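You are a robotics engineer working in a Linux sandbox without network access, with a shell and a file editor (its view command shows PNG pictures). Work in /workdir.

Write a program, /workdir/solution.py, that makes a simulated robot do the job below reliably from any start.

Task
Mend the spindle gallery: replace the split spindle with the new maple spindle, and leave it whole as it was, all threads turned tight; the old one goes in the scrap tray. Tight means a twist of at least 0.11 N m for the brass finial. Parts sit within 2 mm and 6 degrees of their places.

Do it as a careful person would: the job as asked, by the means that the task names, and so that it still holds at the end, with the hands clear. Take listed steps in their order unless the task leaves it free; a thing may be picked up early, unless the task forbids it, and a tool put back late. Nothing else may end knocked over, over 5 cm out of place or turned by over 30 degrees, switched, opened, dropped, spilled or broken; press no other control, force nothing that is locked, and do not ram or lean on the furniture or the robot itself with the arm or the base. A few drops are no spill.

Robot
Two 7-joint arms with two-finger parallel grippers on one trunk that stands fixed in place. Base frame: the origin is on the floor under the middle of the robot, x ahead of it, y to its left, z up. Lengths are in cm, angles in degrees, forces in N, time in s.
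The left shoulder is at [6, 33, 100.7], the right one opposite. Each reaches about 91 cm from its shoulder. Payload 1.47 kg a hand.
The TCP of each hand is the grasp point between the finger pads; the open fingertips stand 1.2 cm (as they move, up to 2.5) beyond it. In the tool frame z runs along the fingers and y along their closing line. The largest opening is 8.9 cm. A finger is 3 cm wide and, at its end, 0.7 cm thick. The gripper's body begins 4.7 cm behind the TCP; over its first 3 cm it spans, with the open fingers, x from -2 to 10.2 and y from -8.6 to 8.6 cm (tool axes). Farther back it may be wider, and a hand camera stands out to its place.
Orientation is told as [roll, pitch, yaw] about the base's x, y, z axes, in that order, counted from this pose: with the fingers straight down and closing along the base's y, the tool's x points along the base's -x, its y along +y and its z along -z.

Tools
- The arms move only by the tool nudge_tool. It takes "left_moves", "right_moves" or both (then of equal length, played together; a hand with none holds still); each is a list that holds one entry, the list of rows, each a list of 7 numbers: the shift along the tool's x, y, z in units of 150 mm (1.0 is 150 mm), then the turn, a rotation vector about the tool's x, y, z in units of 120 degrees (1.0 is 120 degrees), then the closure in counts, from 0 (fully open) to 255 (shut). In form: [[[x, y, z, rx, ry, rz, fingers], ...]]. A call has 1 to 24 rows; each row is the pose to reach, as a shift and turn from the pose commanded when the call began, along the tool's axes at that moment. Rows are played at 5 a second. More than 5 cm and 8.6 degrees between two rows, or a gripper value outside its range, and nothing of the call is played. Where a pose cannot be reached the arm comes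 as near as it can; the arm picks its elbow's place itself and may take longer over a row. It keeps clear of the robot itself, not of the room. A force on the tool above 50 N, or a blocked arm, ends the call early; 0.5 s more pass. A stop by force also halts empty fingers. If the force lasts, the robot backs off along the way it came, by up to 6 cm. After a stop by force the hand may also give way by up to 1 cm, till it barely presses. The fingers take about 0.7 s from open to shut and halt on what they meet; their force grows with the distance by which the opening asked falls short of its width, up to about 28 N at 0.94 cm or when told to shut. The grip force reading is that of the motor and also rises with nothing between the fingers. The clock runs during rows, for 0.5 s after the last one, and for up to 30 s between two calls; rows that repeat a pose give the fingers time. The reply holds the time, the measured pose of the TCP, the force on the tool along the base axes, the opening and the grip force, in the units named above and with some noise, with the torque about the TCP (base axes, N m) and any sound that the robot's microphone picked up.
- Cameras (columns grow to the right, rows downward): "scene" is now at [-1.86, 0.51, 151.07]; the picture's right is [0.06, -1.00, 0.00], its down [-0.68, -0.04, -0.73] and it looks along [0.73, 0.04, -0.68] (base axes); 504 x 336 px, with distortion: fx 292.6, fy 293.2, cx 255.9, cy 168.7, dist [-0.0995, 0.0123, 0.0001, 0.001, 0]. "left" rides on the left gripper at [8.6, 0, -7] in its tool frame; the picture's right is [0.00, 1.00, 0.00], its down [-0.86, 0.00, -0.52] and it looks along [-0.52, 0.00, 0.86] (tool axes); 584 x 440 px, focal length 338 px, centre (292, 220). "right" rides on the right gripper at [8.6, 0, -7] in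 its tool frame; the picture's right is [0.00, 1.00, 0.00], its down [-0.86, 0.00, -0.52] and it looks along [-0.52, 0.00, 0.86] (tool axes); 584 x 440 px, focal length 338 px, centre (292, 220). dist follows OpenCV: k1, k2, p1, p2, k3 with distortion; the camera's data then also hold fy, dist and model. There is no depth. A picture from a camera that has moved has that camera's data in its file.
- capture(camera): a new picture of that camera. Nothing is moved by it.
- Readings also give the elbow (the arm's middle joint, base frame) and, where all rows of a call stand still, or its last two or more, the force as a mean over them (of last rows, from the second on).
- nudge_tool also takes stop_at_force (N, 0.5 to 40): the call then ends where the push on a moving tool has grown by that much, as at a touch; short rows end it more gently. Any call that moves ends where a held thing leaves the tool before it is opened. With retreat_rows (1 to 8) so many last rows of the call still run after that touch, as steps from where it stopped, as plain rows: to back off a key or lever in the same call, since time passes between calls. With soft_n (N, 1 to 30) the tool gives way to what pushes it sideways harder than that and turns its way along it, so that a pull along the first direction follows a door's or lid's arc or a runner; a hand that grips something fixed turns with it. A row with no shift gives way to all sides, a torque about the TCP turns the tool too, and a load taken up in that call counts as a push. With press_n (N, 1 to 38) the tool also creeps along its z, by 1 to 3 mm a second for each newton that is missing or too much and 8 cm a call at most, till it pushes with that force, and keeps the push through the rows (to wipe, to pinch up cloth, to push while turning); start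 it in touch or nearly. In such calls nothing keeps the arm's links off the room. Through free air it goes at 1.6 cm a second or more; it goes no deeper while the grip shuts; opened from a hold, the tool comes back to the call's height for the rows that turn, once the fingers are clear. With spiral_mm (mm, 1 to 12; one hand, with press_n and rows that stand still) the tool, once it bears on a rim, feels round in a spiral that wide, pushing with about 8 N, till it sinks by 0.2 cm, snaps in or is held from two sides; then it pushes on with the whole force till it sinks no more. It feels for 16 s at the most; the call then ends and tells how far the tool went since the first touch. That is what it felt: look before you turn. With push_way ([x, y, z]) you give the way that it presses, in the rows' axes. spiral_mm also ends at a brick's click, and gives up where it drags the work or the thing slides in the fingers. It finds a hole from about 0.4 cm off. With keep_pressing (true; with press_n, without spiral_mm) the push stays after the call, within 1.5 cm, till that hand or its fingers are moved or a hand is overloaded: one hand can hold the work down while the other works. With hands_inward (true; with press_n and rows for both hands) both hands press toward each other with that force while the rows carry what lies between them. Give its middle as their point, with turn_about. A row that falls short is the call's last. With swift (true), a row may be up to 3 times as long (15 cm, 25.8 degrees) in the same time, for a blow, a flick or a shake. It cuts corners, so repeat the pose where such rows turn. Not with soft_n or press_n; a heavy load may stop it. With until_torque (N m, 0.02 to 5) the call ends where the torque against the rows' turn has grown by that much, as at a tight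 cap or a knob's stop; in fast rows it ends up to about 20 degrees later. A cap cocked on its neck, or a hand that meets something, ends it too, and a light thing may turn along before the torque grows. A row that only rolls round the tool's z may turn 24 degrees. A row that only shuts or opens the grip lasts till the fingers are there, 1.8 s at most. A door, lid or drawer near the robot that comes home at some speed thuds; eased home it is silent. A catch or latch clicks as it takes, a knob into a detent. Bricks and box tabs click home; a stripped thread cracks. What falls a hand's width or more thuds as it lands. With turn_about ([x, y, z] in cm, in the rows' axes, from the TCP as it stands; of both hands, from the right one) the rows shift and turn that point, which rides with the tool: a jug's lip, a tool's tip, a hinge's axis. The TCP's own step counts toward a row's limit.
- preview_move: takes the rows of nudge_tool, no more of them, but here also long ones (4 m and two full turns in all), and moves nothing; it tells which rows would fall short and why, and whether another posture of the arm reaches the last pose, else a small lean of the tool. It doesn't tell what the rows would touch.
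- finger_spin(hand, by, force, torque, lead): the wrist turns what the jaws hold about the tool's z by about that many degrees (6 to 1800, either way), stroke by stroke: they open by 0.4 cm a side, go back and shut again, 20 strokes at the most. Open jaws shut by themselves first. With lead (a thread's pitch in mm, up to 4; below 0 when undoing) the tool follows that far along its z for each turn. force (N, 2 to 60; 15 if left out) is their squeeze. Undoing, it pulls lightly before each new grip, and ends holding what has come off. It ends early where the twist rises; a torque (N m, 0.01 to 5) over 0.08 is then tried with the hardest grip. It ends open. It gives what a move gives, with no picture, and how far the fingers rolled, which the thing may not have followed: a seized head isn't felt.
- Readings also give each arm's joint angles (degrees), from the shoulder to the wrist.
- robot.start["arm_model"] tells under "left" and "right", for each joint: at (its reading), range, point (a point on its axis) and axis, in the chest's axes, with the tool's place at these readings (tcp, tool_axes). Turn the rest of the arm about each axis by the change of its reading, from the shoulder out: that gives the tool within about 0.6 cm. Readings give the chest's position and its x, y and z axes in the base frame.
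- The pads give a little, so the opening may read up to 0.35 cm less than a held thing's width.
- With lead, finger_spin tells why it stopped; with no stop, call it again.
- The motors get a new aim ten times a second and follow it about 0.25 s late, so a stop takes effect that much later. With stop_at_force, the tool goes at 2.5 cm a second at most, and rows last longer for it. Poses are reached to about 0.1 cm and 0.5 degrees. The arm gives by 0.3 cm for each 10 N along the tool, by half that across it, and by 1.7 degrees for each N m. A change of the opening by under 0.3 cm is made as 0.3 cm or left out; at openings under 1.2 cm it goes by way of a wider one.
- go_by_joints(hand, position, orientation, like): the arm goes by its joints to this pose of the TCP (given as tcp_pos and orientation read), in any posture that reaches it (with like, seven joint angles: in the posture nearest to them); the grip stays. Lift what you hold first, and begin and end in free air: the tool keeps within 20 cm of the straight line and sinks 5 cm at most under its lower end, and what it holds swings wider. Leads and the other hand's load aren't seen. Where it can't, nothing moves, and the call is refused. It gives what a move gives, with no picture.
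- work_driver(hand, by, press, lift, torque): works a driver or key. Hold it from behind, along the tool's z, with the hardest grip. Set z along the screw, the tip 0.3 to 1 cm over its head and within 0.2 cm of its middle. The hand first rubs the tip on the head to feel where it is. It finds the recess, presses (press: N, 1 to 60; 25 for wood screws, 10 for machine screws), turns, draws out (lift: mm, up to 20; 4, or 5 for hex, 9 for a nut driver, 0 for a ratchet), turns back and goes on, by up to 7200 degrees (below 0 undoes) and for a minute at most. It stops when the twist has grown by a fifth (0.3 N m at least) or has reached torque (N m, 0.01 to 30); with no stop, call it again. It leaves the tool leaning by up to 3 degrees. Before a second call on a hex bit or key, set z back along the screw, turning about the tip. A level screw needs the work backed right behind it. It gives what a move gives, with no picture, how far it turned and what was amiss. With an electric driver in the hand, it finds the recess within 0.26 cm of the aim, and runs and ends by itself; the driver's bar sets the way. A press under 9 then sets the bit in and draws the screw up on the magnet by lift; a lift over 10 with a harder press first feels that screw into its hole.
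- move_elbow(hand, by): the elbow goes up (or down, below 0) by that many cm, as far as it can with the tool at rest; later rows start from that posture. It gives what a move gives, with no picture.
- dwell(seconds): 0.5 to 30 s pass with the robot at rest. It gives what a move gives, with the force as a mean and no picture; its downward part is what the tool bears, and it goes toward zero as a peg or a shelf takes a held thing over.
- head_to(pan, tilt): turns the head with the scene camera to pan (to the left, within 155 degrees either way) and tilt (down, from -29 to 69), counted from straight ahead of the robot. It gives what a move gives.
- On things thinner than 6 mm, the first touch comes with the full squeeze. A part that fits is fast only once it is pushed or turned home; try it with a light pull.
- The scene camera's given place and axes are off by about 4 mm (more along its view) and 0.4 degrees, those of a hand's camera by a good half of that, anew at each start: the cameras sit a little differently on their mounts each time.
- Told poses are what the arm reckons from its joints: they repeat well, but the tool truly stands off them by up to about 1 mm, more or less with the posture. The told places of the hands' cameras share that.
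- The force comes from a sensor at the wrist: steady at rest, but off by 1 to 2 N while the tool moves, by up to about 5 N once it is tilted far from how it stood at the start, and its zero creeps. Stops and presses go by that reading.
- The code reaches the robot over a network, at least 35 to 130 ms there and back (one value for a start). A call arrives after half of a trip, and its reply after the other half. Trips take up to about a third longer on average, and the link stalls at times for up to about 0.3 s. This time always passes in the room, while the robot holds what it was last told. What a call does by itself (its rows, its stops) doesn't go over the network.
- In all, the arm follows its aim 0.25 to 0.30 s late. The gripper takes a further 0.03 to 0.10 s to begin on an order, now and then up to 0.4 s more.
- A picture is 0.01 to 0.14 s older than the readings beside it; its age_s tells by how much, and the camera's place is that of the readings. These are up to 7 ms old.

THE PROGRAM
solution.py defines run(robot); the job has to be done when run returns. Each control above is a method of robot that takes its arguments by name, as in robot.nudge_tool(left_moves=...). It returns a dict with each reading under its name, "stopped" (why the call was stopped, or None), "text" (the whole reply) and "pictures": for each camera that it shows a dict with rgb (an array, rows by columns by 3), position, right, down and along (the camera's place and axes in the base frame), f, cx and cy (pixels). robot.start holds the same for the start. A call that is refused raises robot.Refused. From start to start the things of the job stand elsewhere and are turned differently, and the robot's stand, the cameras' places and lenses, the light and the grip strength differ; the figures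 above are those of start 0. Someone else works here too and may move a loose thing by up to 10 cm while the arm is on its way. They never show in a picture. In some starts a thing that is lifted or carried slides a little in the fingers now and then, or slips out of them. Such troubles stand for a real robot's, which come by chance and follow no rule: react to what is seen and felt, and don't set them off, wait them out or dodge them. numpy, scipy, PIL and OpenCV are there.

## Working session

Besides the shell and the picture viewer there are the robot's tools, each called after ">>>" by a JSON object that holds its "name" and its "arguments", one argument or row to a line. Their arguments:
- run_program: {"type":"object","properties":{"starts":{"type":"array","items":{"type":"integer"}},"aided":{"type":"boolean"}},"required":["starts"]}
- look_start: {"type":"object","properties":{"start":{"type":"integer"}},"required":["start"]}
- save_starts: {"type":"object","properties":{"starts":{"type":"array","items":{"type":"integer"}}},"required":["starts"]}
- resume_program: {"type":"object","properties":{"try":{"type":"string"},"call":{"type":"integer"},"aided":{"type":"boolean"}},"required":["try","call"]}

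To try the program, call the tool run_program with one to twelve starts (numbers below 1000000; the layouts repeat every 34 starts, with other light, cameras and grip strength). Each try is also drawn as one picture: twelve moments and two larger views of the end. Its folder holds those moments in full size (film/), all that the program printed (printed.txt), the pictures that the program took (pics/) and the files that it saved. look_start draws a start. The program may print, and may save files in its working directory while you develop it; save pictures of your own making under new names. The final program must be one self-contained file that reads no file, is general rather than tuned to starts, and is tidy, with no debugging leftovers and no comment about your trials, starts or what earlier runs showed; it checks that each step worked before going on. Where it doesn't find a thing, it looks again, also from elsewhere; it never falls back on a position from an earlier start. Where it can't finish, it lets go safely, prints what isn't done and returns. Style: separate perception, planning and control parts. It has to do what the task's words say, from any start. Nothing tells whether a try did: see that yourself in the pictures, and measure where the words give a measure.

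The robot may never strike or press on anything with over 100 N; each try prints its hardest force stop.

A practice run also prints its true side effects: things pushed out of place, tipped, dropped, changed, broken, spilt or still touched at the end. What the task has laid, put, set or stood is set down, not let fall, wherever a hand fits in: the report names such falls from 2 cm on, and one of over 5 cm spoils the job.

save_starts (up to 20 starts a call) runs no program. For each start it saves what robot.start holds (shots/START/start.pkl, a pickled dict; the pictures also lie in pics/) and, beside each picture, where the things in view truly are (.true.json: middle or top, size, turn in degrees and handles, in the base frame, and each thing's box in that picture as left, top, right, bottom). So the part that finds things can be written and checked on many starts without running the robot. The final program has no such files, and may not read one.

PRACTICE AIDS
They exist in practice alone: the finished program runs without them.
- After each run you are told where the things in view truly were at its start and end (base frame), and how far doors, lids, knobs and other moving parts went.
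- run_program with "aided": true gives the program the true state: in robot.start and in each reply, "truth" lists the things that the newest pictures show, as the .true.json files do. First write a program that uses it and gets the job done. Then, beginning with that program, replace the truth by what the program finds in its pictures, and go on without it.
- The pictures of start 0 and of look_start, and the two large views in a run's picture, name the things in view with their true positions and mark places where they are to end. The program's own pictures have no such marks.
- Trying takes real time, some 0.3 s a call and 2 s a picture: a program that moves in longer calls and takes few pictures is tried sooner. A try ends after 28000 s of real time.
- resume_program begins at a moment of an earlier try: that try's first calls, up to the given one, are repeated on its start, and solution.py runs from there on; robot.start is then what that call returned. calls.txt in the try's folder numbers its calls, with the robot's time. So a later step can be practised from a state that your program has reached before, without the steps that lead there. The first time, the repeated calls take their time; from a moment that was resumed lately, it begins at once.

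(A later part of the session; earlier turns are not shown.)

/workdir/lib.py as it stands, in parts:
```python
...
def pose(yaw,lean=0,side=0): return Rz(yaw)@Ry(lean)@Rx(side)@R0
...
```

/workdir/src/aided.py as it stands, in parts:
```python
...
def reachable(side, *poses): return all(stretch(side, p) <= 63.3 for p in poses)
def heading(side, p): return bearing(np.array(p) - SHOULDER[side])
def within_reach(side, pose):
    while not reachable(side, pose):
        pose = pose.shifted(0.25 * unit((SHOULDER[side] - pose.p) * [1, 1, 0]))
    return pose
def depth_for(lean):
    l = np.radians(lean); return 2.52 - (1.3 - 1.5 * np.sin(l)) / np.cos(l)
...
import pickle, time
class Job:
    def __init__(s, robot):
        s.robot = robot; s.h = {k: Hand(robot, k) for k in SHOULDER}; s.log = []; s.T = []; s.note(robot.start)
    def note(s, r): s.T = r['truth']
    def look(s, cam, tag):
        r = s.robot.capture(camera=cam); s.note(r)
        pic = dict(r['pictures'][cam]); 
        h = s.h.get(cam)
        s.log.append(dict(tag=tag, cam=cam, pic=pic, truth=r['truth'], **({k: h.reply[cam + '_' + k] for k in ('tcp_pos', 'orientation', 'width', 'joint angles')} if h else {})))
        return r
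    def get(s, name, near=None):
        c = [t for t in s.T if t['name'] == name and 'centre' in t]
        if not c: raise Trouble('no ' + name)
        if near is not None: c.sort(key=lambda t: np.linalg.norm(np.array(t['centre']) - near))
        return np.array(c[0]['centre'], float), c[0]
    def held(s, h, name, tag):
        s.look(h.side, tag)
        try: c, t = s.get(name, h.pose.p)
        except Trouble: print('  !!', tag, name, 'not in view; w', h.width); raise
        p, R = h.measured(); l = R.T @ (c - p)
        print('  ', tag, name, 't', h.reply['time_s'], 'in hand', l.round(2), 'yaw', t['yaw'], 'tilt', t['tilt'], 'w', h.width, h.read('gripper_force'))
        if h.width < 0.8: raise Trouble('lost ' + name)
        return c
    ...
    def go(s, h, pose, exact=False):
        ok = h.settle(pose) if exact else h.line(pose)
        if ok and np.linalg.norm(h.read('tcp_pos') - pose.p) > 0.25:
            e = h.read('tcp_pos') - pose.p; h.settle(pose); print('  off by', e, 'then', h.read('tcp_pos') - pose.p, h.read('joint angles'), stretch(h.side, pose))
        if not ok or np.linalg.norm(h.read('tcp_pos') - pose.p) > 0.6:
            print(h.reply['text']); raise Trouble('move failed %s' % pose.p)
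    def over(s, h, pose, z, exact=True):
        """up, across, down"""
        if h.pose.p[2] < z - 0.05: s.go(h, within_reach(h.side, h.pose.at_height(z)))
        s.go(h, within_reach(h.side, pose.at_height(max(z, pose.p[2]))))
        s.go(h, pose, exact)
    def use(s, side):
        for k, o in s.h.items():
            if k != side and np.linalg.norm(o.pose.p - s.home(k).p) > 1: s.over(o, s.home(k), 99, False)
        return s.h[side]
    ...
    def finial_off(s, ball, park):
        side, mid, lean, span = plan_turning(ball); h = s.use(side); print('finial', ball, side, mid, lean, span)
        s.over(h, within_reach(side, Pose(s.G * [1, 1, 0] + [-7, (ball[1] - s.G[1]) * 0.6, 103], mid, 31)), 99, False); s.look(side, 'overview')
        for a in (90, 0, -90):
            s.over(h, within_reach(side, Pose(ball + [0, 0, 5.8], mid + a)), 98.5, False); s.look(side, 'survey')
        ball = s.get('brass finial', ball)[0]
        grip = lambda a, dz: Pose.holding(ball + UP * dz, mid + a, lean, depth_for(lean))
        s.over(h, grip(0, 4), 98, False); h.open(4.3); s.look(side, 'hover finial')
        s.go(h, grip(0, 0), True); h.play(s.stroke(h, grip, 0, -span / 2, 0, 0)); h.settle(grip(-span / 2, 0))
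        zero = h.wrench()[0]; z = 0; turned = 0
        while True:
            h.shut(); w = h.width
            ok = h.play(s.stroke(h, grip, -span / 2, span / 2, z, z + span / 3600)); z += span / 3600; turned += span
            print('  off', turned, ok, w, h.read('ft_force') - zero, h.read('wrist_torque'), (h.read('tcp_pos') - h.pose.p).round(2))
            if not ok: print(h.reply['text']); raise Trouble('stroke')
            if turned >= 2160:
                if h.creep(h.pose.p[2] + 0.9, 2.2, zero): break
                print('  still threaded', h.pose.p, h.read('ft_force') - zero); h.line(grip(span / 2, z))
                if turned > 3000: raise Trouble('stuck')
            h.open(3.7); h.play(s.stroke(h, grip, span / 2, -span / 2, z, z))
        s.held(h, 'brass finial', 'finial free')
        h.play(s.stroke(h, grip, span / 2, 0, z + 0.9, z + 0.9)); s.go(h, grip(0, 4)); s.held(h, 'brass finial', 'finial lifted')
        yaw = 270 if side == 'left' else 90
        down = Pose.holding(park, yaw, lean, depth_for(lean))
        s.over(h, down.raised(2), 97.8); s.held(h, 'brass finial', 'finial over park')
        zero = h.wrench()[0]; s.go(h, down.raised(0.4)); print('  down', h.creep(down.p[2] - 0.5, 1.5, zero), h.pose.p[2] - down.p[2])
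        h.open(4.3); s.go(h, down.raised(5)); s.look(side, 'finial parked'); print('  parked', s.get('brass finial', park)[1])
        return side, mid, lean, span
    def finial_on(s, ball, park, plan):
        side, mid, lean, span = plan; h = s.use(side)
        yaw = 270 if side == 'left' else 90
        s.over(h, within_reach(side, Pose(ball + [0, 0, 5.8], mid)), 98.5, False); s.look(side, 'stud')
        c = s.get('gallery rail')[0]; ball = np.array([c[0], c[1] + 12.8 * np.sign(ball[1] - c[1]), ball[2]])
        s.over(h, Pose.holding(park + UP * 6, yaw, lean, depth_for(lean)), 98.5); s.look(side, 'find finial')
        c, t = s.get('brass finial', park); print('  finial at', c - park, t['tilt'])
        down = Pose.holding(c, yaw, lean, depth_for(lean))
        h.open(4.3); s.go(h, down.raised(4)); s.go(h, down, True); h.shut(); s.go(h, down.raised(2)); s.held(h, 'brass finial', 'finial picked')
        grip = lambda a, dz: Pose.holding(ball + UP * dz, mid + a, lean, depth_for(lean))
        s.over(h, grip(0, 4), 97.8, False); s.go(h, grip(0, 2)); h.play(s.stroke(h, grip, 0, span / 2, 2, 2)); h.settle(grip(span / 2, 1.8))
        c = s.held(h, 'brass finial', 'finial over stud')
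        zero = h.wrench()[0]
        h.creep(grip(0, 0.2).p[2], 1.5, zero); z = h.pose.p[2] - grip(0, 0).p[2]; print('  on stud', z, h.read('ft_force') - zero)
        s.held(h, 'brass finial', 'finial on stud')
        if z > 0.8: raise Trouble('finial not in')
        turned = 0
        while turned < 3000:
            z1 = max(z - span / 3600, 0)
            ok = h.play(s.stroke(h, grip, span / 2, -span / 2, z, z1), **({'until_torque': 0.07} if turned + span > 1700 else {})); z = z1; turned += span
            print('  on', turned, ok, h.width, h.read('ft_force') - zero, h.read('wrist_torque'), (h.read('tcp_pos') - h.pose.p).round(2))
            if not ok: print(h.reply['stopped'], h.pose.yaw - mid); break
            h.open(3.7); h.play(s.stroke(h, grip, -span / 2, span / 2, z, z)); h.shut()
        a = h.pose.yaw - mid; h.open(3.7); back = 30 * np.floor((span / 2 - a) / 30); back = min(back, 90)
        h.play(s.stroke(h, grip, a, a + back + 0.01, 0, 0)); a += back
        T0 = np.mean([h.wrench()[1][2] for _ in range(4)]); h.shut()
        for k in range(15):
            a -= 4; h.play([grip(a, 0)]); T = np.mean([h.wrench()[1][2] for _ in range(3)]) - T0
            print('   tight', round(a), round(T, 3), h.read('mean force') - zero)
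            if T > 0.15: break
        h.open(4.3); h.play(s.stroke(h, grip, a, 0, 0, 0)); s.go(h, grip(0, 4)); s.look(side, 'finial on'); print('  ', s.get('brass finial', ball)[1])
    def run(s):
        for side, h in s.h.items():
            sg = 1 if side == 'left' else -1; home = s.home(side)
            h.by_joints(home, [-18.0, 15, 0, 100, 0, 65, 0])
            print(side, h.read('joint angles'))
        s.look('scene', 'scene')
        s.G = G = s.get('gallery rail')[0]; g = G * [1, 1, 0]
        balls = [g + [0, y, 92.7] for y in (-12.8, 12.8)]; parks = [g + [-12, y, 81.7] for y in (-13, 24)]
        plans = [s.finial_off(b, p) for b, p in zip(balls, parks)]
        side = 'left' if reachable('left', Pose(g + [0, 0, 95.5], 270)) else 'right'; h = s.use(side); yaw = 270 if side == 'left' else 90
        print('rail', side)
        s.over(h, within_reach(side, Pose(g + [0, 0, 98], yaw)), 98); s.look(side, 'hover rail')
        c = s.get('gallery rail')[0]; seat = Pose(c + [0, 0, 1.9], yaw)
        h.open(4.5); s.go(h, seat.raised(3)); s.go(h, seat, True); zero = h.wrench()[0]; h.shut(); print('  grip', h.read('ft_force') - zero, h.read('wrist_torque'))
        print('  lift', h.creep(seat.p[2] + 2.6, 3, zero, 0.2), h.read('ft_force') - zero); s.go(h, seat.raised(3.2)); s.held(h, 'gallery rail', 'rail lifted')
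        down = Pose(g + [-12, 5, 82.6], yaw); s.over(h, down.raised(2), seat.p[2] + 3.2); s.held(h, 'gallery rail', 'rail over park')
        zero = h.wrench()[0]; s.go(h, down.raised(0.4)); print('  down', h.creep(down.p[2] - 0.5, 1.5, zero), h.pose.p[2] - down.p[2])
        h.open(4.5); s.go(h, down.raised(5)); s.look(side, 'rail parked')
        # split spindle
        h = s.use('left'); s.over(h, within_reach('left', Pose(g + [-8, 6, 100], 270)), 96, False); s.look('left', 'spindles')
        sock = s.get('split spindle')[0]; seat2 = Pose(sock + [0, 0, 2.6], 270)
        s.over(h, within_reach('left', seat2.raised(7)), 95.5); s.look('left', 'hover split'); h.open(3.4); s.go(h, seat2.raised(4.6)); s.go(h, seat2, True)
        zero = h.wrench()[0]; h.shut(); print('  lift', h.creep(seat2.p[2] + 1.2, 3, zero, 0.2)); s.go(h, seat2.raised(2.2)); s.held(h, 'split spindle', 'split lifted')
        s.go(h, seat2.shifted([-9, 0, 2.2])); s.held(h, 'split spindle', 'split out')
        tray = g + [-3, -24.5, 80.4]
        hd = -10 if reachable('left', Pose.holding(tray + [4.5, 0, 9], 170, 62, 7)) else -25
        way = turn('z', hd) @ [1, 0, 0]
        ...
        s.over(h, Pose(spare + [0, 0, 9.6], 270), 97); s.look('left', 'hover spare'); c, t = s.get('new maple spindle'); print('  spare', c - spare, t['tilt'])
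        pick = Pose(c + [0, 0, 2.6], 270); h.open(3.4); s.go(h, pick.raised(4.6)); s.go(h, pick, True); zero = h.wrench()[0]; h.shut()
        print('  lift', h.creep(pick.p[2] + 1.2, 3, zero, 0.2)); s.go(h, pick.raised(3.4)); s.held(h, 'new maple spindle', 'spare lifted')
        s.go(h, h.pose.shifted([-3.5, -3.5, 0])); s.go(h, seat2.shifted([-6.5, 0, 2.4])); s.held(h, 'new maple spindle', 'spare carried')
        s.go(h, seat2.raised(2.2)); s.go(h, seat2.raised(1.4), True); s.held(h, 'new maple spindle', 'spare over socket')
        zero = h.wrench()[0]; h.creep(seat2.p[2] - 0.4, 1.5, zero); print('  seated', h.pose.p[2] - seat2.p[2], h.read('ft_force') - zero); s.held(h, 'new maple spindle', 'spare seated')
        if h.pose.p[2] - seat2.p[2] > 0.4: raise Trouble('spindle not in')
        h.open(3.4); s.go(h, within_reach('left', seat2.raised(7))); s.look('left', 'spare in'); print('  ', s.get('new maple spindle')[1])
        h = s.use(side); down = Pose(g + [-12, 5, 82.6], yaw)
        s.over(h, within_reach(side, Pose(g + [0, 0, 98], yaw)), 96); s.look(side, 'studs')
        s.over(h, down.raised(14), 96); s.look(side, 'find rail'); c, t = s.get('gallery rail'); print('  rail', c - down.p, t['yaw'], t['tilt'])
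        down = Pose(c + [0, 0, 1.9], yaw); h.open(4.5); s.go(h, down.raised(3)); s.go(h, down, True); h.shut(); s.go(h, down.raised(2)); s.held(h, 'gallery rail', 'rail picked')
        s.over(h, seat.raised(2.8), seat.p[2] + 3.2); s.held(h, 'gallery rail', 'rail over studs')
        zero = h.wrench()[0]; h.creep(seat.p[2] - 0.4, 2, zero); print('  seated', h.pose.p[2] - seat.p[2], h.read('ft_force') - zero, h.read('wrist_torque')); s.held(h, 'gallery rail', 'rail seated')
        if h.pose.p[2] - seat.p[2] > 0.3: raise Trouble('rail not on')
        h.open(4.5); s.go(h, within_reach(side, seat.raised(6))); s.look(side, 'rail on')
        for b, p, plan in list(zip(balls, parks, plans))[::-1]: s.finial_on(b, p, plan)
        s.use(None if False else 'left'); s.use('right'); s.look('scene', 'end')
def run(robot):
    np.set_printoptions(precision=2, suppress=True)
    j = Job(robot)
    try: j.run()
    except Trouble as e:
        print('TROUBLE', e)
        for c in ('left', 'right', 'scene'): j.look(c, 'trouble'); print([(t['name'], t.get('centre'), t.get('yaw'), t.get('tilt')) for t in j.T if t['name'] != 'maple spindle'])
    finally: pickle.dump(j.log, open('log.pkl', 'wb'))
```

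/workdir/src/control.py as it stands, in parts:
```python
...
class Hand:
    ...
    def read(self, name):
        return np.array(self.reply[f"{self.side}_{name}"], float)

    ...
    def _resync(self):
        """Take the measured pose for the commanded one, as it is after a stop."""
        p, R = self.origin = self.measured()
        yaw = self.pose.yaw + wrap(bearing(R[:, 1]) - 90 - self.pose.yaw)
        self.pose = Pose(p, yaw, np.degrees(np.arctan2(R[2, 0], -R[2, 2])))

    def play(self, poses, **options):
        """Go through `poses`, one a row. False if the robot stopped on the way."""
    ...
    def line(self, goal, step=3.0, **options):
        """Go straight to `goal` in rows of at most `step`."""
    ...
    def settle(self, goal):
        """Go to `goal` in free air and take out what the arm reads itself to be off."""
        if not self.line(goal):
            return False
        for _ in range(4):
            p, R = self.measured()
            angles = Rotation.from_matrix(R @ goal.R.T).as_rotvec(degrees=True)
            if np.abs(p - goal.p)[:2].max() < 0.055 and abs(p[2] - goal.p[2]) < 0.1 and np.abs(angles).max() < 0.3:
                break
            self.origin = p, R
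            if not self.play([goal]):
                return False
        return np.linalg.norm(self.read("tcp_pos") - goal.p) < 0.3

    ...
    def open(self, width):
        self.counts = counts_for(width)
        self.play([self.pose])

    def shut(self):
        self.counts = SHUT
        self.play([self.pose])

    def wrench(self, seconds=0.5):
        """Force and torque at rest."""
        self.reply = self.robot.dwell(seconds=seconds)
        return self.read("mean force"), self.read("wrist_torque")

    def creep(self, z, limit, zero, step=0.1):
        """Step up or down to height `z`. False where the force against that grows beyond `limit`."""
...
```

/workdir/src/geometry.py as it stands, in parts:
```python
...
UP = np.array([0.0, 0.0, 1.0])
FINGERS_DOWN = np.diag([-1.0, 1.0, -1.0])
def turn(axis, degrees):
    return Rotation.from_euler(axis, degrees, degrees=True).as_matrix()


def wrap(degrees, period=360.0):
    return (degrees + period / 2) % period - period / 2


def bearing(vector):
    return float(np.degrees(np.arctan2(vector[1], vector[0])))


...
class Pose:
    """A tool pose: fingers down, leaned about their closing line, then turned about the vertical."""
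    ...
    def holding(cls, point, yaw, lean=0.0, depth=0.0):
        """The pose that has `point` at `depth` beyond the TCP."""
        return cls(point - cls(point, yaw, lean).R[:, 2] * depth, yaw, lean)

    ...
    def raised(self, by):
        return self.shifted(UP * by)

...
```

```bash
cd /workdir; for s in 1 2 3; do echo == $s; grep -v "^\[" runs/021_start$s/printed.txt | cut -c1-170; done
```

```text
== 1
left [-17.5 -18.8  -0.9 114.1  -0.1  84.7  -0.4]
right [-18.6 -18.7   0.2 114.    0.   84.8  -0.6]
finial [ 65.  -16.8  92.7] right 195.3536778595942 0 240
  off 240 True 2.18 [-0.98 -0.72 -0.07] [ 0.01 -0.06 -0.02] [ 0.03  0.05 -0.01]
  off 480 True 2.18 [-0.58 -0.72  0.13] [ 0.    0.08 -0.01] [ 0.04  0.09 -0.01]
  off 720 True 2.18 [-0.08 -0.42 -0.27] [ 0.   -0.01  0.01] [0.01 0.07 0.03]
  off 960 True 2.18 [-0.98 -0.72  0.53] [ 0.   -0.05  0.  ] [0.02 0.02 0.01]
  off 1200 True 2.18 [ 0.72 -0.62  0.03] [ 0.01 -0.06  0.01] [0.05 0.06 0.01]
  off 1440 True 2.18 [ 0.52 -0.22 -0.27] [ 0.02 -0.01  0.01] [0.02 0.06 0.03]
  off 1680 True 2.18 [ 0.12 -0.02  0.13] [0.01 0.02 0.01] [0.04 0.07 0.01]
  off 1920 True 2.18 [ 0.22 -0.02  0.03] [ 0.05 -0.01 -0.01] [-0.04  0.07 -0.02]
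  off 2160 True 2.18 [ 0.32 -0.22  0.13] [ 0.02 -0.01 -0.02] [ 0.02  0.07 -0.02]
   finial free brass finial t 125.8 in hand [ 0.08 -0.02  1.19] yaw -90.0 tilt 0 w 2.18 27.7
   finial lifted brass finial t 128.9 in hand [ 0.08 -0.01  1.2 ] yaw 151.0 tilt 0 w 2.18 27.9
   finial over park brass finial t 136.3 in hand [0.08 0.02 1.37] yaw 45.0 tilt 0 w 2.18 27.7
  down False 2.842170943040401e-14
  parked {'name': 'brass finial', 'centre': [53.1, -17.1, 81.7], 'size': [2.3, 2.3, 3.5], 'yaw': 45.0, 'tilt': 0, 'foot_top_z': [80.0, 83.5]}
finial [65.   8.8 92.7] left 157.69805770674753 0 240
  off 240 True 2.26 [3.17 0.45 0.1 ] [-0.05 -0.23  0.  ] [ 0.06  0.06 -0.02]
  off 480 True 2.22 [2.47 1.55 0.  ] [-0.01 -0.1  -0.02] [0.09 0.09 0.04]
  off 720 True 2.22 [2.47 1.35 0.1 ] [-0.05 -0.1   0.02] [0.06 0.06 0.05]
  off 960 True 2.22 [1.97 2.05 0.2 ] [-0.01  0.    0.02] [0.06 0.11 0.03]
  off 1200 True 2.22 [2.97 0.35 0.2 ] [-0.01 -0.22 -0.02] [0.06 0.07 0.05]
  off 1440 True 2.22 [0.97 1.55 0.9 ] [-0.04 -0.09 -0.03] [0.08 0.09 0.06]
  off 1680 True 2.22 [1.37 1.55 0.1 ] [0.01 0.09 0.02] [0.06 0.11 0.03]
  off 1920 True 2.22 [1.87 1.65 0.4 ] [-0.02 -0.1  -0.01] [-0.01  0.09  0.03]
  off 2160 True 2.18 [1.97 1.65 0.3 ] [-0.02 -0.07  0.01] [0.05 0.11 0.04]
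  still threaded [64.9   8.9  94.72] [ 1.27  1.05 -3.  ]
  off 2400 True 2.18 [1.67 0.25 0.1 ] [ 0.02 -0.05  0.  ] [0.   0.01 0.01]
   finial free brass finial t 278.3 in hand [ 0.   -0.12  1.21] yaw 144.0 tilt 0 w 2.18 28.6
   finial lifted brass finial t 281.4 in hand [-0.05  0.09  1.24] yaw 24.0 tilt 1 w 2.18 28.2
   finial over park brass finial t 288.6 in hand [-0.01 -0.04  1.53] yaw 135.0 tilt 1 w 2.18 28.2
  down False 0.20000000000001705
  parked {'name': 'brass finial', 'centre': [52.9, 20.0, 81.7], 'size': [2.3, 2.3, 3.5], 'yaw': 135.0, 'tilt': 0, 'foot_top_z': [80.0, 83.5]}
rail right
  grip [-0.14  0.07  1.26] [-0.23  0.09 -0.04]
  lift True [-0.04  0.07 -0.94]
   rail lifted gallery rail t 330.0 in hand [-0.03  0.05  1.92] yaw -90.0 tilt 0 w 2.61 27.6
   rail over park gallery rail t 334.1 in hand [-0.02 -0.01  1.99] yaw -90.0 tilt 0 w 2.61 28.3
  down False -0.1999999999999602
  off by [0.01 0.   0.25] then [0.   0.04 0.  ] [ 19.  -22.3 -29.5 113.8 -11.   85.9  10.1] 45.55876375391773
  lift True
   split lifted split spindle t 378.9 in hand [ 0.02 -0.1   2.59] yaw -90.0 tilt 0 w 1.33 28.2
   split out split spindle t 380.8 in hand [-0.   -0.13  2.56] yaw -90.0 tilt 0 w 1.33 27.6
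   split carried split spindle t 386.3 in hand [ 0.   -0.02  2.57] yaw 153.0 tilt 39 w 1.29 27.5
   split over tray split spindle t 388.7 in hand [-0.08 -0.02  2.52] yaw 143.0 tilt 62 w 1.29 27.5
  tray [0.  0.  0.8]
  down False 0.049999999999968736
   {'name': 'split spindle', 'centre': [62.5, -28.6, 81.1], 'size': [1.3, 1.3, 8.8], 'yaw': 80.0, 'tilt': 90, 'foot_top_z': [80.3, 81.9]}
  spare [0. 0. 0.] 0
  lift True
   spare lifted new maple spindle t 429.7 in hand [-0.03 -0.04  2.6 ] yaw -90.0 tilt 0 w 1.33 27.5
   spare carried new maple spindle t 433.2 in hand [-0.01 -0.1   2.64] yaw -90.0 tilt 0 w 1.33 27.8
   spare over socket new maple spindle t 438.6 in hand [-0.03 -0.12  2.68] yaw -90.0 tilt 0 w 1.33 28.1
  seated -0.09999999999990905 [ 0.64 -0.11  2.06]
   spare seated new maple spindle t 454.3 in hand [ 0.   -0.07  2.63] yaw -90.0 tilt 0 w 1.33 27.7
   {'name': 'new maple spindle', 'centre': [64.9, 0.3, 86.1], 'size': [1.3, 1.3, 8.8], 'yaw': -90.0, 'tilt': 0, 'foot_top_z': [81.7, 90.5]}
  rail [ 0.   0.  -1.9] -90.0 0
   rail picked gallery rail t 483.2 in hand [ 0.01 -0.02  1.88] yaw -90.0 tilt 0 w 2.61 27.7
   rail over studs gallery rail t 491.8 in hand [0.03 0.   2.02] yaw -90.0 tilt 0 w 2.61 28.2
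  seated 0.10000000000015064 [-0.52  0.36  3.11] [-0.28  0.07 -0.11]
   rail seated gallery rail t 518.3 in hand [ 0.01 -0.02  2.06] yaw -90.0 tilt 0 w 2.61 27.3
  finial at [-0.1  0.   0. ] 0
   finial picked brass finial t 543.6 in hand [6.11 5.96 3.2 ] yaw 135.0 tilt 0 w 0.0 21.1
TROUBLE lost brass finial
== 2
left [-17.4 -18.8  -0.9 114.   -0.3  84.8  -0.3]
right [-17.1 -18.8  -1.1 114.   -0.3  84.8  -0.3]
finial [55.  -1.8 92.7] right 212.48632188635452 0 240
  off 240 True 2.28 [-0.65  0.08  0.41] [-0.09 -0.03  0.02] [ 0.02 -0.03 -0.05]
  off 480 True 2.28 [ 0.45 -0.52  0.11] [-0.05  0.08 -0.01] [ 0.    0.02 -0.05]
  off 720 True 2.28 [-1.25 -1.02  0.41] [-0.01 -0.06  0.01] [ 0.04 -0.05 -0.05]
  off 960 True 2.28 [ 0.55 -0.52 -0.09] [-0.07  0.03  0.  ] [ 0.01 -0.02 -0.05]
  off 1200 True 2.28 [ 0.25 -0.22 -0.19] [-0.05  0.05  0.02] [-0.04  0.02 -0.03]
  off 1440 True 2.28 [-0.15 -0.32 -0.09] [-0.05  0.06  0.01] [ 0.    0.03 -0.04]
  off 1680 True 2.28 [-0.65 -0.22 -0.09] [-0.04  0.13  0.01] [ 0.03 -0.05 -0.03]
  off 1920 True 2.28 [ 0.65 -0.32 -0.39] [-0.04  0.06  0.01] [ 0.05  0.01 -0.08]
  off 2160 True 2.28 [-0.45 -0.02 -0.09] [-0.02  0.1  -0.03] [-0.03 -0.02  0.  ]
  still threaded [55.   -1.8  94.62] [ 0.25 -0.02 -2.89]
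  off 2400 True 2.28 [ 0.45 -0.32 -0.29] [-0.1   0.03  0.  ] [-0.01 -0.01 -0.08]
   finial free brass finial t 126.9 in hand [ 0.02 -0.    1.15] yaw 146.0 tilt 0 w 2.28 25.7
   finial lifted brass finial t 129.6 in hand [ 0.05 -0.04  1.01] yaw 26.0 tilt 1 w 2.28 25.8
   finial over park brass finial t 138.5 in hand [0.05 0.07 1.18] yaw -97.0 tilt 0 w 2.28 26.0
  down False -0.0999999999999659
  parked {'name': 'brass finial', 'centre': [42.9, -2.1, 81.7], 'size': [2.3, 2.3, 3.5], 'yaw': -97.0, 'tilt': 0, 'foot_top_z': [80.0, 83.5]}
finial [55.  23.8 92.7] left 169.36622550788792 0 240
  off 240 True 2.24 [-0.67  2.39  0.65] [ 0.05 -0.07 -0.02] [ 0.02  0.03 -0.03]
  off 480 True 2.24 [ 0.53 -0.31  0.15] [ 0.08 -0.03  0.01] [ 0.   -0.01 -0.01]
  off 720 True 2.24 [0.53 0.09 0.05] [ 0.05 -0.06  0.01] [ 0.01 -0.01 -0.03]
  off 960 True 2.24 [0.83 0.09 0.15] [ 0.05 -0.03 -0.02] [0.01 0.   0.01]
  off 1200 True 2.2 [-0.07  2.59  0.95] [ 0.04 -0.04 -0.01] [-0.02  0.06 -0.  ]
  off 1440 True 2.2 [-0.57  2.39  0.55] [ 0.06 -0.07 -0.01] [ 0.    0.01 -0.03]
  off 1680 True 2.2 [-0.17  2.89  0.55] [ 0.01 -0.07 -0.02] [-0.01  0.05  0.02]
  off 1920 True 2.2 [0.43 0.19 0.15] [ 0.02 -0.07 -0.01] [ 0.01  0.03 -0.02]
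  off 2160 True 2.2 [0.43 0.59 0.15] [ 0.01 -0.05  0.  ] [ 0.02 -0.07  0.03]
   finial free brass finial t 260.3 in hand [ 0.06 -0.    1.2 ] yaw -85.0 tilt 0 w 2.2 26.1
   finial lifted brass finial t 263.0 in hand [ 0.08 -0.02  1.37] yaw 155.0 tilt 0 w 2.2 25.9
   finial over park brass finial t 272.3 in hand [ 0.03 -0.04  1.38] yaw -104.0 tilt 0 w 2.2 26.2
  down False 0.20000000000001705
  parked {'name': 'brass finial', 'centre': [43.0, 35.0, 81.7], 'size': [2.3, 2.3, 3.5], 'yaw': -105.0, 'tilt': 0, 'foot_top_z': [80.0, 83.5]}
rail left
  grip [ 0.01 -0.09 -0.08] [ 0.02 -0.03 -0.01]
  lift True [-0.19  0.11 -0.78]
   rail lifted gallery rail t 305.3 in hand [-0.04 -0.03  1.93] yaw -90.0 tilt 0 w 2.6 25.5
   rail over park gallery rail t 310.1 in hand [-0.02 -0.05  2.  ] yaw -90.0 tilt 0 w 2.6 26.1
  down False 2.842170943040401e-14
  lift True
   split lifted split spindle t 336.0 in hand [-0.02  0.05  2.58] yaw -90.0 tilt 0 w 1.32 26.2
   split out split spindle t 337.8 in hand [ 0.05 -0.01  2.67] yaw -90.0 tilt 0 w 1.32 25.6
   split carried split spindle t 343.1 in hand [0.03 0.01 2.66] yaw 170.0 tilt 40 w 1.32 26.2
   split over tray split spindle t 345.4 in hand [-0.01 -0.08  2.62] yaw 170.0 tilt 62 w 1.32 26.2
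  tray [0.  0.  0.8]
  down False 0.049999999999968736
   {'name': 'split spindle', 'centre': [52.1, -14.4, 81.0], 'size': [1.3, 1.3, 8.8], 'yaw': 79.0, 'tilt': 90, 'foot_top_z': [80.2, 81.8]}
  spare [0. 0. 0.] 0
  lift True
   spare lifted new maple spindle t 380.5 in hand [0.02 0.02 2.61] yaw -90.0 tilt 0 w 1.32 25.9
   spare carried new maple spindle t 383.9 in hand [0.01 0.03 2.71] yaw -90.0 tilt 0 w 1.32 25.5
   spare over socket new maple spindle t 386.4 in hand [-0.05 -0.03  2.65] yaw -90.0 tilt 0 w 1.32 26.0
  seated -0.09999999999990905 [-0.19  0.29  2.51]
   spare seated new maple spindle t 400.9 in hand [-0.01  0.01  2.65] yaw -90.0 tilt 0 w 1.32 25.2
   {'name': 'new maple spindle', 'centre': [55.0, 15.1, 86.1], 'size': [1.3, 1.3, 8.8], 'yaw': -90.0, 'tilt': 0, 'foot_top_z': [81.7, 90.5]}
  rail [ 0.1  0.  -1.9] -90.0 0
   rail picked gallery rail t 415.0 in hand [-0.06  0.02  1.9 ] yaw -90.0 tilt 0 w 2.6 25.7
   rail over studs gallery rail t 419.7 in hand [-0.01 -0.02  2.13] yaw -90.0 tilt 0 w 2.6 26.0
  seated 0.10000000000015064 [-0.5   0.01  3.41] [ 0.19 -0.03  0.05]
   rail seated gallery rail t 443.9 in hand [-0.08  0.02  2.16] yaw -90.0 tilt 0 w 2.6 26.0
  finial at [0. 0. 0.] 0
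   finial picked brass finial t 462.3 in hand [-0.09 -0.    1.18] yaw -105.0 tilt 0 w 2.2 26.0
   finial over stud brass finial t 472.5 in hand [-0.05  0.02  1.4 ] yaw -86.0 tilt 0 w 2.2 26.0
  on stud 0.7000000000000597 [-1.4   2.7   2.09]
   finial on stud brass finial t 483.7 in hand [-0.02  0.    1.42] yaw -86.0 tilt 0 w 2.2 25.9
  on 240 True 2.2 [0.4  1.3  2.69] [0.02 0.   0.  ] [0.01 0.07 0.13]
  on 480 True 2.2 [-0.4   3.5   0.29] [ 0.   -0.04  0.  ] [0.01 0.12 0.05]
  on 720 True 2.2 [0.4  0.9  0.59] [ 0.05  0.   -0.02] [0.02 0.07 0.04]
  on 960 True 2.2 [0.   2.9  0.49] [0.03 0.01 0.  ] [0.01 0.08 0.02]
  on 1200 True 2.2 [0.5  0.6  0.49] [0.01 0.02 0.  ] [ 0.    0.09 -0.02]
  on 1440 True 2.2 [-0.6   3.1   0.49] [ 0.03 -0.08  0.01] [-0.01  0.1   0.06]
  on 1680 True 2.24 [0.1  0.   0.29] [ 0.04 -0.03 -0.03] [0.02 0.07 0.02]
  on 1920 True 2.24 [1.3  2.8  2.19] [ 0.03  0.03 -0.01] [0.03 0.12 0.05]
  on 2160 True 2.24 [-0.7   2.7   0.19] [ 0.03 -0.03  0.04] [0.01 0.12 0.01]
  on 2400 False 2.2 [0.4  0.5  0.19] [ 0.02 -0.05 -0.05] [0. 0. 0.]
stopped in row 2 (left hand): the torque grew by the amount asked; the commanded pose is now the measured one -247.2662255078879
   tight -161 0.038 [-0.35  3.04  0.35]
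   tight -165 0.055 [-0.36  2.97  0.12]
   tight -169 0.082 [0.37 2.87 0.1 ]
   tight -173 0.102 [0.61 3.43 0.44]
   tight -177 0.105 [0.29 2.98 0.27]
   tight -181 0.108 [-1.1   4.34  0.38]
   tight -185 0.115 [0.71 2.93 0.26]
   tight -189 0.088 [0.13 3.75 0.07]
   tight -193 0.092 [0.11 4.4  0.16]
   tight -197 0.082 [-1.19  5.01  0.11]
   tight -201 -0.015 [-0.79  3.48  0.1 ]
   tight -205 0.075 [0.25 3.54 0.22]
   tight -209 0.112 [0.83 2.7  0.18]
   tight -213 0.105 [0.63 3.38 0.11]
   tight -217 0.145 [ 1.02 -1.06  0.18]
   {'name': 'brass finial', 'centre': [54.9, 23.7, 92.7], 'size': [2.3, 2.3, 3.5], 'yaw': -113.0, 'tilt': 0, 'foot_top_z': [91.0, 94.5]}
Traceback (most recent call last):
  File "solution.py", line 355, in run
    try: j.run()
         ~~~~~^^
  File "solution.py", line 350, in run
    for b, p, plan in list(zip(balls, parks, plans))[::-1]: s.finial_on(b, p, plan)
                                                            ~~~~~~~~~~~^^^^^^^^^^^^
  File "solution.py", line 269, in finial_on
    side, mid, lean, span = plan; h = s.use(side)
                                      ~~~~~^^^^^^
  File "solution.py", line 235, in use
    if k != side and np.linalg.norm(o.pose.p - s.home(k).p) > 1: s.over(o, s.home(k), 99, False)
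                                                                 ~~~~~~^^^^^^^^^^^^^^^^^^^^^^^^^
  File "solution.py", line 231, in over
    s.go(h, within_reach(h.side, pose.at_height(max(z, pose.p[2]))))
    ~~~~^^^^^^^^^^^^^^^^^^^^^^^^^^^^^^^^^^^^^^^^^^^^^^^^^^^^^^^^^^^^
  File "solution.py", line 225, in go
    e = h.read('tcp_pos') - pose.p; h.settle(pose); print('  off by', e, 'then', h.read('tcp_pos') - pose.p, h.read('joint angles'), stretch(h.side, pose))
                                    ~~~~~~~~^^^^^^
  File "solution.py", line 138, in settle
    if not self.play([goal]):
           ~~~~~~~~~^^^^^^^^
  File "solution.py", line 111, in play
    self.reply = self.robot.nudge_tool(**moves, **options)
                 ~~~~~~~~~~~~~~~~~~~~~^^^^^^^^^^^^^^^^^^^^
Refused: row 1 steps farther than a row can; nothing moved
== 3
left [-18.6 -19.1   0.2 114.4  -0.1  84.4  -0.6]
right [-18.2 -18.8   0.  114.1  -0.2  84.8  -0.3]
finial [ 65.  -11.8  92.7] right 199.7644810053651 0 240
  off by [ 0.14 -0.04  0.23] then [ 0.03 -0.02  0.  ] [  0.2  35.1  30.2  69.6 -17.3  79.6 -81.1] 59.503054004586865
  off 240 True 2.24 [ 0.06 -0.22  0.07] [ 0.03 -0.09  0.02] [ 0.03  0.   -0.02]
  off 480 True 2.24 [-0.84 -0.22  0.17] [ 0.04 -0.05  0.01] [ 0.01 -0.05 -0.02]
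  off 720 True 2.24 [-0.24 -0.62  0.27] [ 0.03 -0.07  0.01] [-0.05 -0.03  0.05]
  off 960 True 2.24 [-0.54 -0.32  0.07] [ 0.   -0.02  0.01] [-0.03 -0.04  0.01]
  off 1200 True 2.2 [-0.24 -0.02  0.07] [ 0.04 -0.11  0.  ] [-0.05 -0.01  0.06]
  off 1440 True 2.2 [-0.74 -0.32  0.07] [-0.01 -0.04  0.  ] [-0.05  0.    0.05]
  off 1680 True 2.2 [-0.84 -0.12  0.17] [ 0.03 -0.05  0.01] [-0.04 -0.03  0.06]
  off 1920 True 2.2 [-0.74 -0.52  0.07] [ 0.04 -0.07  0.01] [ 0.   -0.01  0.05]
  off 2160 True 2.2 [ 0.36 -0.12  0.07] [ 0.02 -0.02 -0.01] [0.   0.07 0.04]
   finial free brass finial t 117.8 in hand [-0.01 -0.03  1.27] yaw -86.0 tilt 0 w 2.2 28.4
   finial lifted brass finial t 120.6 in hand [0.08 0.04 1.2 ] yaw 154.0 tilt 0 w 2.2 27.8
   finial over park brass finial t 127.4 in hand [0.07 0.03 1.21] yaw 45.0 tilt 0 w 2.2 27.9
  down False -0.0999999999999659
  parked {'name': 'brass finial', 'centre': [53.0, -12.1, 81.7], 'size': [2.3, 2.3, 3.5], 'yaw': 45.0, 'tilt': 0, 'foot_top_z': [80.0, 83.5]}
finial [65.  13.8 92.7] left 161.9738826243485 0 240
  off 240 True 2.24 [ 2.05 -4.97 -0.4 ] [-0.11 -0.1  -0.02] [ 0.03 -0.27 -0.04]
  off 480 True 2.24 [-0.45 -3.67 -0.3 ] [-0.17  0.07 -0.03] [-0.01 -0.15 -0.03]
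  off 720 True 2.24 [ 0.45 -3.97 -0.4 ] [-0.18  0.11 -0.02] [-0.01 -0.2  -0.02]
  off 960 True 2.2 [ 2.05 -4.47 -0.4 ] [-0.05  0.03 -0.01] [ 0.02 -0.24 -0.01]
  off 1200 True 2.2 [-0.45 -4.37 -0.4 ] [-0.03  0.11 -0.03] [ 0.01 -0.15 -0.01]
  off 1440 True 2.2 [ 0.25 -3.47 -0.3 ] [-0.1   0.1  -0.01] [-0.01 -0.21 -0.  ]
  off 1680 True 2.2 [ 0.25 -3.77 -0.2 ] [-0.2   0.07 -0.01] [-0.01 -0.2   0.  ]
  off 1920 True 2.2 [-0.05 -4.07 -0.3 ] [-0.1   0.07 -0.01] [-0.02 -0.19  0.01]
  off 2160 True 2.24 [ 1.95 -4.57 -0.3 ] [ 0.    0.04 -0.03] [-0.02 -0.23  0.05]
  still threaded [64.9  13.9  94.82] [ 1.45 -4.27 -4.  ]
  off 2400 True 2.2 [ 0.85 -3.67  0.  ] [-0.11  0.12 -0.01] [-0.02 -0.18 -0.02]
   finial free brass finial t 263.9 in hand [0.23 0.09 1.14] yaw 149.0 tilt 0 w 2.2 28.0
   finial lifted brass finial t 266.7 in hand [ 0.13 -0.14  1.19] yaw 29.0 tilt 1 w 2.2 27.9
   finial over park brass finial t 273.5 in hand [0.22 0.05 1.21] yaw 137.0 tilt 0 w 2.2 28.4
  down False -0.0999999999999659
  parked {'name': 'brass finial', 'centre': [53.0, 25.2, 81.7], 'size': [2.3, 2.3, 3.5], 'yaw': 137.0, 'tilt': 0, 'foot_top_z': [80.0, 83.5]}
rail left
  grip [-0.38  0.46  1.17] [-0.23  0.1  -0.03]
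  lift True [-0.08 -0.04 -0.73]
   rail lifted gallery rail t 309.2 in hand [0.06 0.03 2.01] yaw -90.0 tilt 0 w 2.6 28.0
   rail over park gallery rail t 313.0 in hand [-0.04  0.01  1.92] yaw -90.0 tilt 0 w 2.6 27.9
  down False -0.0999999999999659
  lift True
   split lifted split spindle t 341.9 in hand [0.09 0.06 2.67] yaw -90.0 tilt 0 w 1.32 27.9
   split out split spindle t 343.6 in hand [0.11 0.1  2.7 ] yaw -90.0 tilt 0 w 1.32 28.1
   split carried split spindle t 348.8 in hand [ 0.03 -0.09  2.65] yaw 170.0 tilt 40 w 1.32 27.6
   split over tray split spindle t 351.1 in hand [ 0.04 -0.06  2.69] yaw 170.0 tilt 62 w 1.32 28.0
  tray [0.  0.  0.8]
  down False 0.049999999999968736
   {'name': 'split spindle', 'centre': [62.6, -24.2, 81.1], 'size': [1.3, 1.3, 8.8], 'yaw': 77.0, 'tilt': 90, 'foot_top_z': [80.2, 82.0]}
  spare [0. 0. 0.] 0
  lift True
   spare lifted new maple spindle t 385.7 in hand [-0.04  0.01  2.56] yaw -90.0 tilt 0 w 1.32 28.1
   spare carried new maple spindle t 389.1 in hand [0.   0.06 2.59] yaw -90.0 tilt 0 w 1.32 27.6
   spare over socket new maple spindle t 392.3 in hand [-0.02  0.08  2.56] yaw -90.0 tilt 0 w 1.32 27.9
  seated -0.19999999999990337 [0.13 0.46 2.73]
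   spare seated new maple spindle t 407.2 in hand [-0.02  0.05  2.55] yaw -90.0 tilt 0 w 1.32 27.9
   {'name': 'new maple spindle', 'centre': [64.9, 5.3, 86.1], 'size': [1.3, 1.3, 8.8], 'yaw': -90.0, 'tilt': 0, 'foot_top_z': [81.7, 90.5]}
  rail [ 0.1 -0.1 -1.9] -90.0 0
   rail picked gallery rail t 424.8 in hand [-3.1  -5.74  3.9 ] yaw -90.0 tilt 0 w 0.0 22.8
TROUBLE lost gallery rail
```

```bash
cd /workdir/src && python3 - <<'E'
s=open('control.py').read()
s=s.replace("""        yaw = self.pose.yaw + wrap(bearing(R[:, 1]) - 90 - self.pose.yaw)
""","""        middle = free_yaw(self.side, p)
        yaw = middle + wrap(bearing(R[:, 1]) - 90 - middle)
""")
s=s.replace("""            self.origin = p, R
            if not self.play([goal]):
                return False
""","""            if np.linalg.norm(p - goal.p) > 1.5 or np.linalg.norm(angles) > 4:
                self._resync()
                return False
            self.origin = p, R
            if not self.play([goal]):
                return False
""")
open('control.py','w').write(s)
s=open('aided.py').read()
s=s.replace("def within_reach","def free_yaw(side,p): return 180+heading(side,p)\ndef within_reach")
# spy
s=s.replace("class Job:","""class Spy:
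    def __init__(s, robot): s.r = robot; s.start = robot.start; s.Refused = robot.Refused; s.last = {}; s.n = 0; s.rep = None; s.inhand = {}
    def __getattr__(s, name):
        f = getattr(s.r, name)
        def call(**kw):
            r = f(**kw); s.n += 1
            prev = s.rep
            if 'time_s' in r: s.rep = r
            for l in r['text'].split('\\n'):
                if 'sound' in l or 'heard' in l or 'thud' in l or 'left the' in l: print('  ## TEXT', s.n, l)
            if r.get('stopped') and 'torque' not in r['stopped']: print('  ## STOP', s.n, r['stopped'])
            if s.rep is None: return r
            for t in r.get('truth', []):
                if 'centre' not in t or t['name'] == 'maple spindle': continue
                c = np.array(t['centre']); key = t['name']
                if key == 'brass finial':
                    old = [(np.linalg.norm(c - v), k) for k, v in s.last.items() if k.startswith(key)]
                    key = min(old)[1] if len(old) == 2 or (old and min(old)[0] < 12) else key + str(len(old))
                near = None
                for side in ('left', 'right'):
                    p = np.array(s.rep[side + '_tcp_pos']); R = turn('xyz', s.rep[side + '_orientation']) @ FINGERS_DOWN
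                    l = R.T @ (c - p)
                    if s.rep[side + '_gripper_force'] > 15 and s.rep[side + '_width'] > 0.5 and np.linalg.norm(l) < 7 and abs(l[1]) < 0.6: near = l
                if near is not None:
                    if key in s.inhand and np.linalg.norm(near - s.inhand[key]) > 0.22: print('  ## SLIDE', s.n, name, key, s.inhand[key], near, 'tilt', t['tilt'], 't', s.rep['time_s']); s.inhand[key] = near
                    s.inhand.setdefault(key, near)
                else:
                    if key in s.last and np.linalg.norm(c - s.last[key]) > 1: print('  ## MOVED', s.n, name, key, s.last[key], c, t['yaw'], t['tilt'], 't', s.rep['time_s'], [(prev[k + '_tcp_pos'], s.rep[k + '_tcp_pos'], s.rep[k + '_width']) for k in ('left', 'right')])
                    s.inhand.pop(key, None)
                s.last[key] = c
            return r
        return call
class Job:""")
s=s.replace("j = Job(robot)","j = Job(Spy(robot))")
s=s.replace("""        s.over(h, Pose.holding(park + UP * 6, yaw, lean, depth_for(lean)), 98.5); s.look(side, 'find finial')
        c, t = s.get('brass finial', park); print('  finial at', c - park, t['tilt'])
        down = Pose.holding(c, yaw, lean, depth_for(lean))
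        h.open(4.3); s.go(h, down.raised(4)); s.go(h, down, True); h.shut(); s.go(h, down.raised(2)); s.held(h, 'brass finial', 'finial picked')
""","""        c = park
        for attempt in range(4):
            s.over(h, Pose.holding(c + UP * 14, yaw, lean, depth_for(lean)), 97, False); s.look(side, 'find finial')
            c, t = s.get('brass finial', c); print('  finial at', c - park, t['tilt'])
            down = Pose.holding(c, yaw, lean, depth_for(lean))
            h.open(4.3); s.go(h, down.raised(14)); s.go(h, down.raised(5)); s.look(side, 'near finial')
            if np.linalg.norm(s.get('brass finial', c)[0] - c) > 0.3: continue
            if not h.line(down, step=0.5, stop_at_force=6): print('  touched', h.pose.p); continue
            s.go(h, down, True); s.look(side, 'at finial')
            try:
                if np.linalg.norm(s.get('brass finial', c)[0] - c) < 0.3: break
            except Trouble: pass
        h.shut(); s.go(h, down.raised(2)); s.held(h, 'brass finial', 'finial picked')
""")
a=s.index("        side = 'left' if reachable('left', Pose(g + [0, 0, 95.5], 270))"); b=s.index("        # split spindle")
s=s[:a]+"""        side = 'left'; h = s.use(side)
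        rg = lambda c, yaw=90: Pose.holding(c + turn('z', yaw - 90) @ [0, -3.5, 0.1], yaw, 25, 2.52)
        s.over(h, rg(g + [0, 0, 96.5]), 98); s.look(side, 'hover rail')
        c = s.get('gallery rail')[0]; seat = rg(c)
        h.open(4.5); s.go(h, seat.raised(3)); s.go(h, seat, True); zero = h.wrench()[0]; h.shut(); print('  grip', h.read('ft_force') - zero, h.read('wrist_torque'))
        print('  lift', h.creep(seat.p[2] + 2.6, 3, zero, 0.2), h.read('ft_force') - zero); s.go(h, seat.raised(3.2)); s.held(h, 'gallery rail', 'rail lifted')
        down = rg(g + [-12, 5, 80.7]); s.over(h, down.raised(2), seat.p[2] + 3.2); s.held(h, 'gallery rail', 'rail over park')
        zero = h.wrench()[0]; s.go(h, down.raised(0.5)); print('  down', h.creep(down.p[2] - 0.5, 1.5, zero), h.pose.p[2] - down.p[2])
        h.open(4.5); s.go(h, down.raised(5)); s.look(side, 'rail parked'); s.go(h, down.raised(16))
"""+s[b:]
a=s.index("        h = s.use(side); down = Pose(g + [-12, 5, 82.6], yaw)"); b=s.index("        s.over(h, seat.raised(2.8)")
s=s[:a]+"""        s.over(h, rg(g + [0, 0, 96.5]), 97); s.look(side, 'studs'); c = g + [-12, 5, 80.7]
        for attempt in range(4):
            s.over(h, rg(c + UP * 17), 97, False); s.look(side, 'find rail'); c, t = s.get('gallery rail'); print('  rail', c - g, t['yaw'], t['tilt'])
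            down = rg(c, 90 + wrap(t['yaw'] + 90, 180)); h.open(4.5); s.go(h, down.raised(17)); s.go(h, down.raised(4)); s.look(side, 'near rail')
            if np.linalg.norm(s.get('gallery rail')[0] - c) > 0.3: continue
            if not h.line(down, step=0.5, stop_at_force=6): print('  touched', h.pose.p); continue
            s.go(h, down, True); s.look(side, 'at rail')
            try:
                if np.linalg.norm(s.get('gallery rail')[0] - c) < 0.3: break
            except Trouble: pass
        h.shut(); s.go(h, down.raised(2)); s.held(h, 'gallery rail', 'rail picked')
"""+s[b:]
s=s.replace("back = 30 * np.floor((span / 2 - a) / 30); back = min(back, 90)","back = 45 * np.floor((span / 2 - a) / 45); back = min(back, 90)")
s=s.replace("print('  off', turned, ok, w,","turned % 720 or print('  off', turned, ok, w,").replace("print('  on', turned, ok,","(ok and turned % 720) or print('  on', turned, ok,")
s=s.replace("print([(t['name'], t.get('centre'), t.get('yaw'), t.get('tilt')) for t in j.T if t['name'] != 'maple spindle'])","pass")
s=s.replace("print('  parked', s.get('brass finial', park)[1])","print('  parked', s.get('brass finial', park)[0])")
open('aided.py','w').write(s)
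E
cat geometry.py control.py aided.py > ../solution.py
```

```text
(no output)
```

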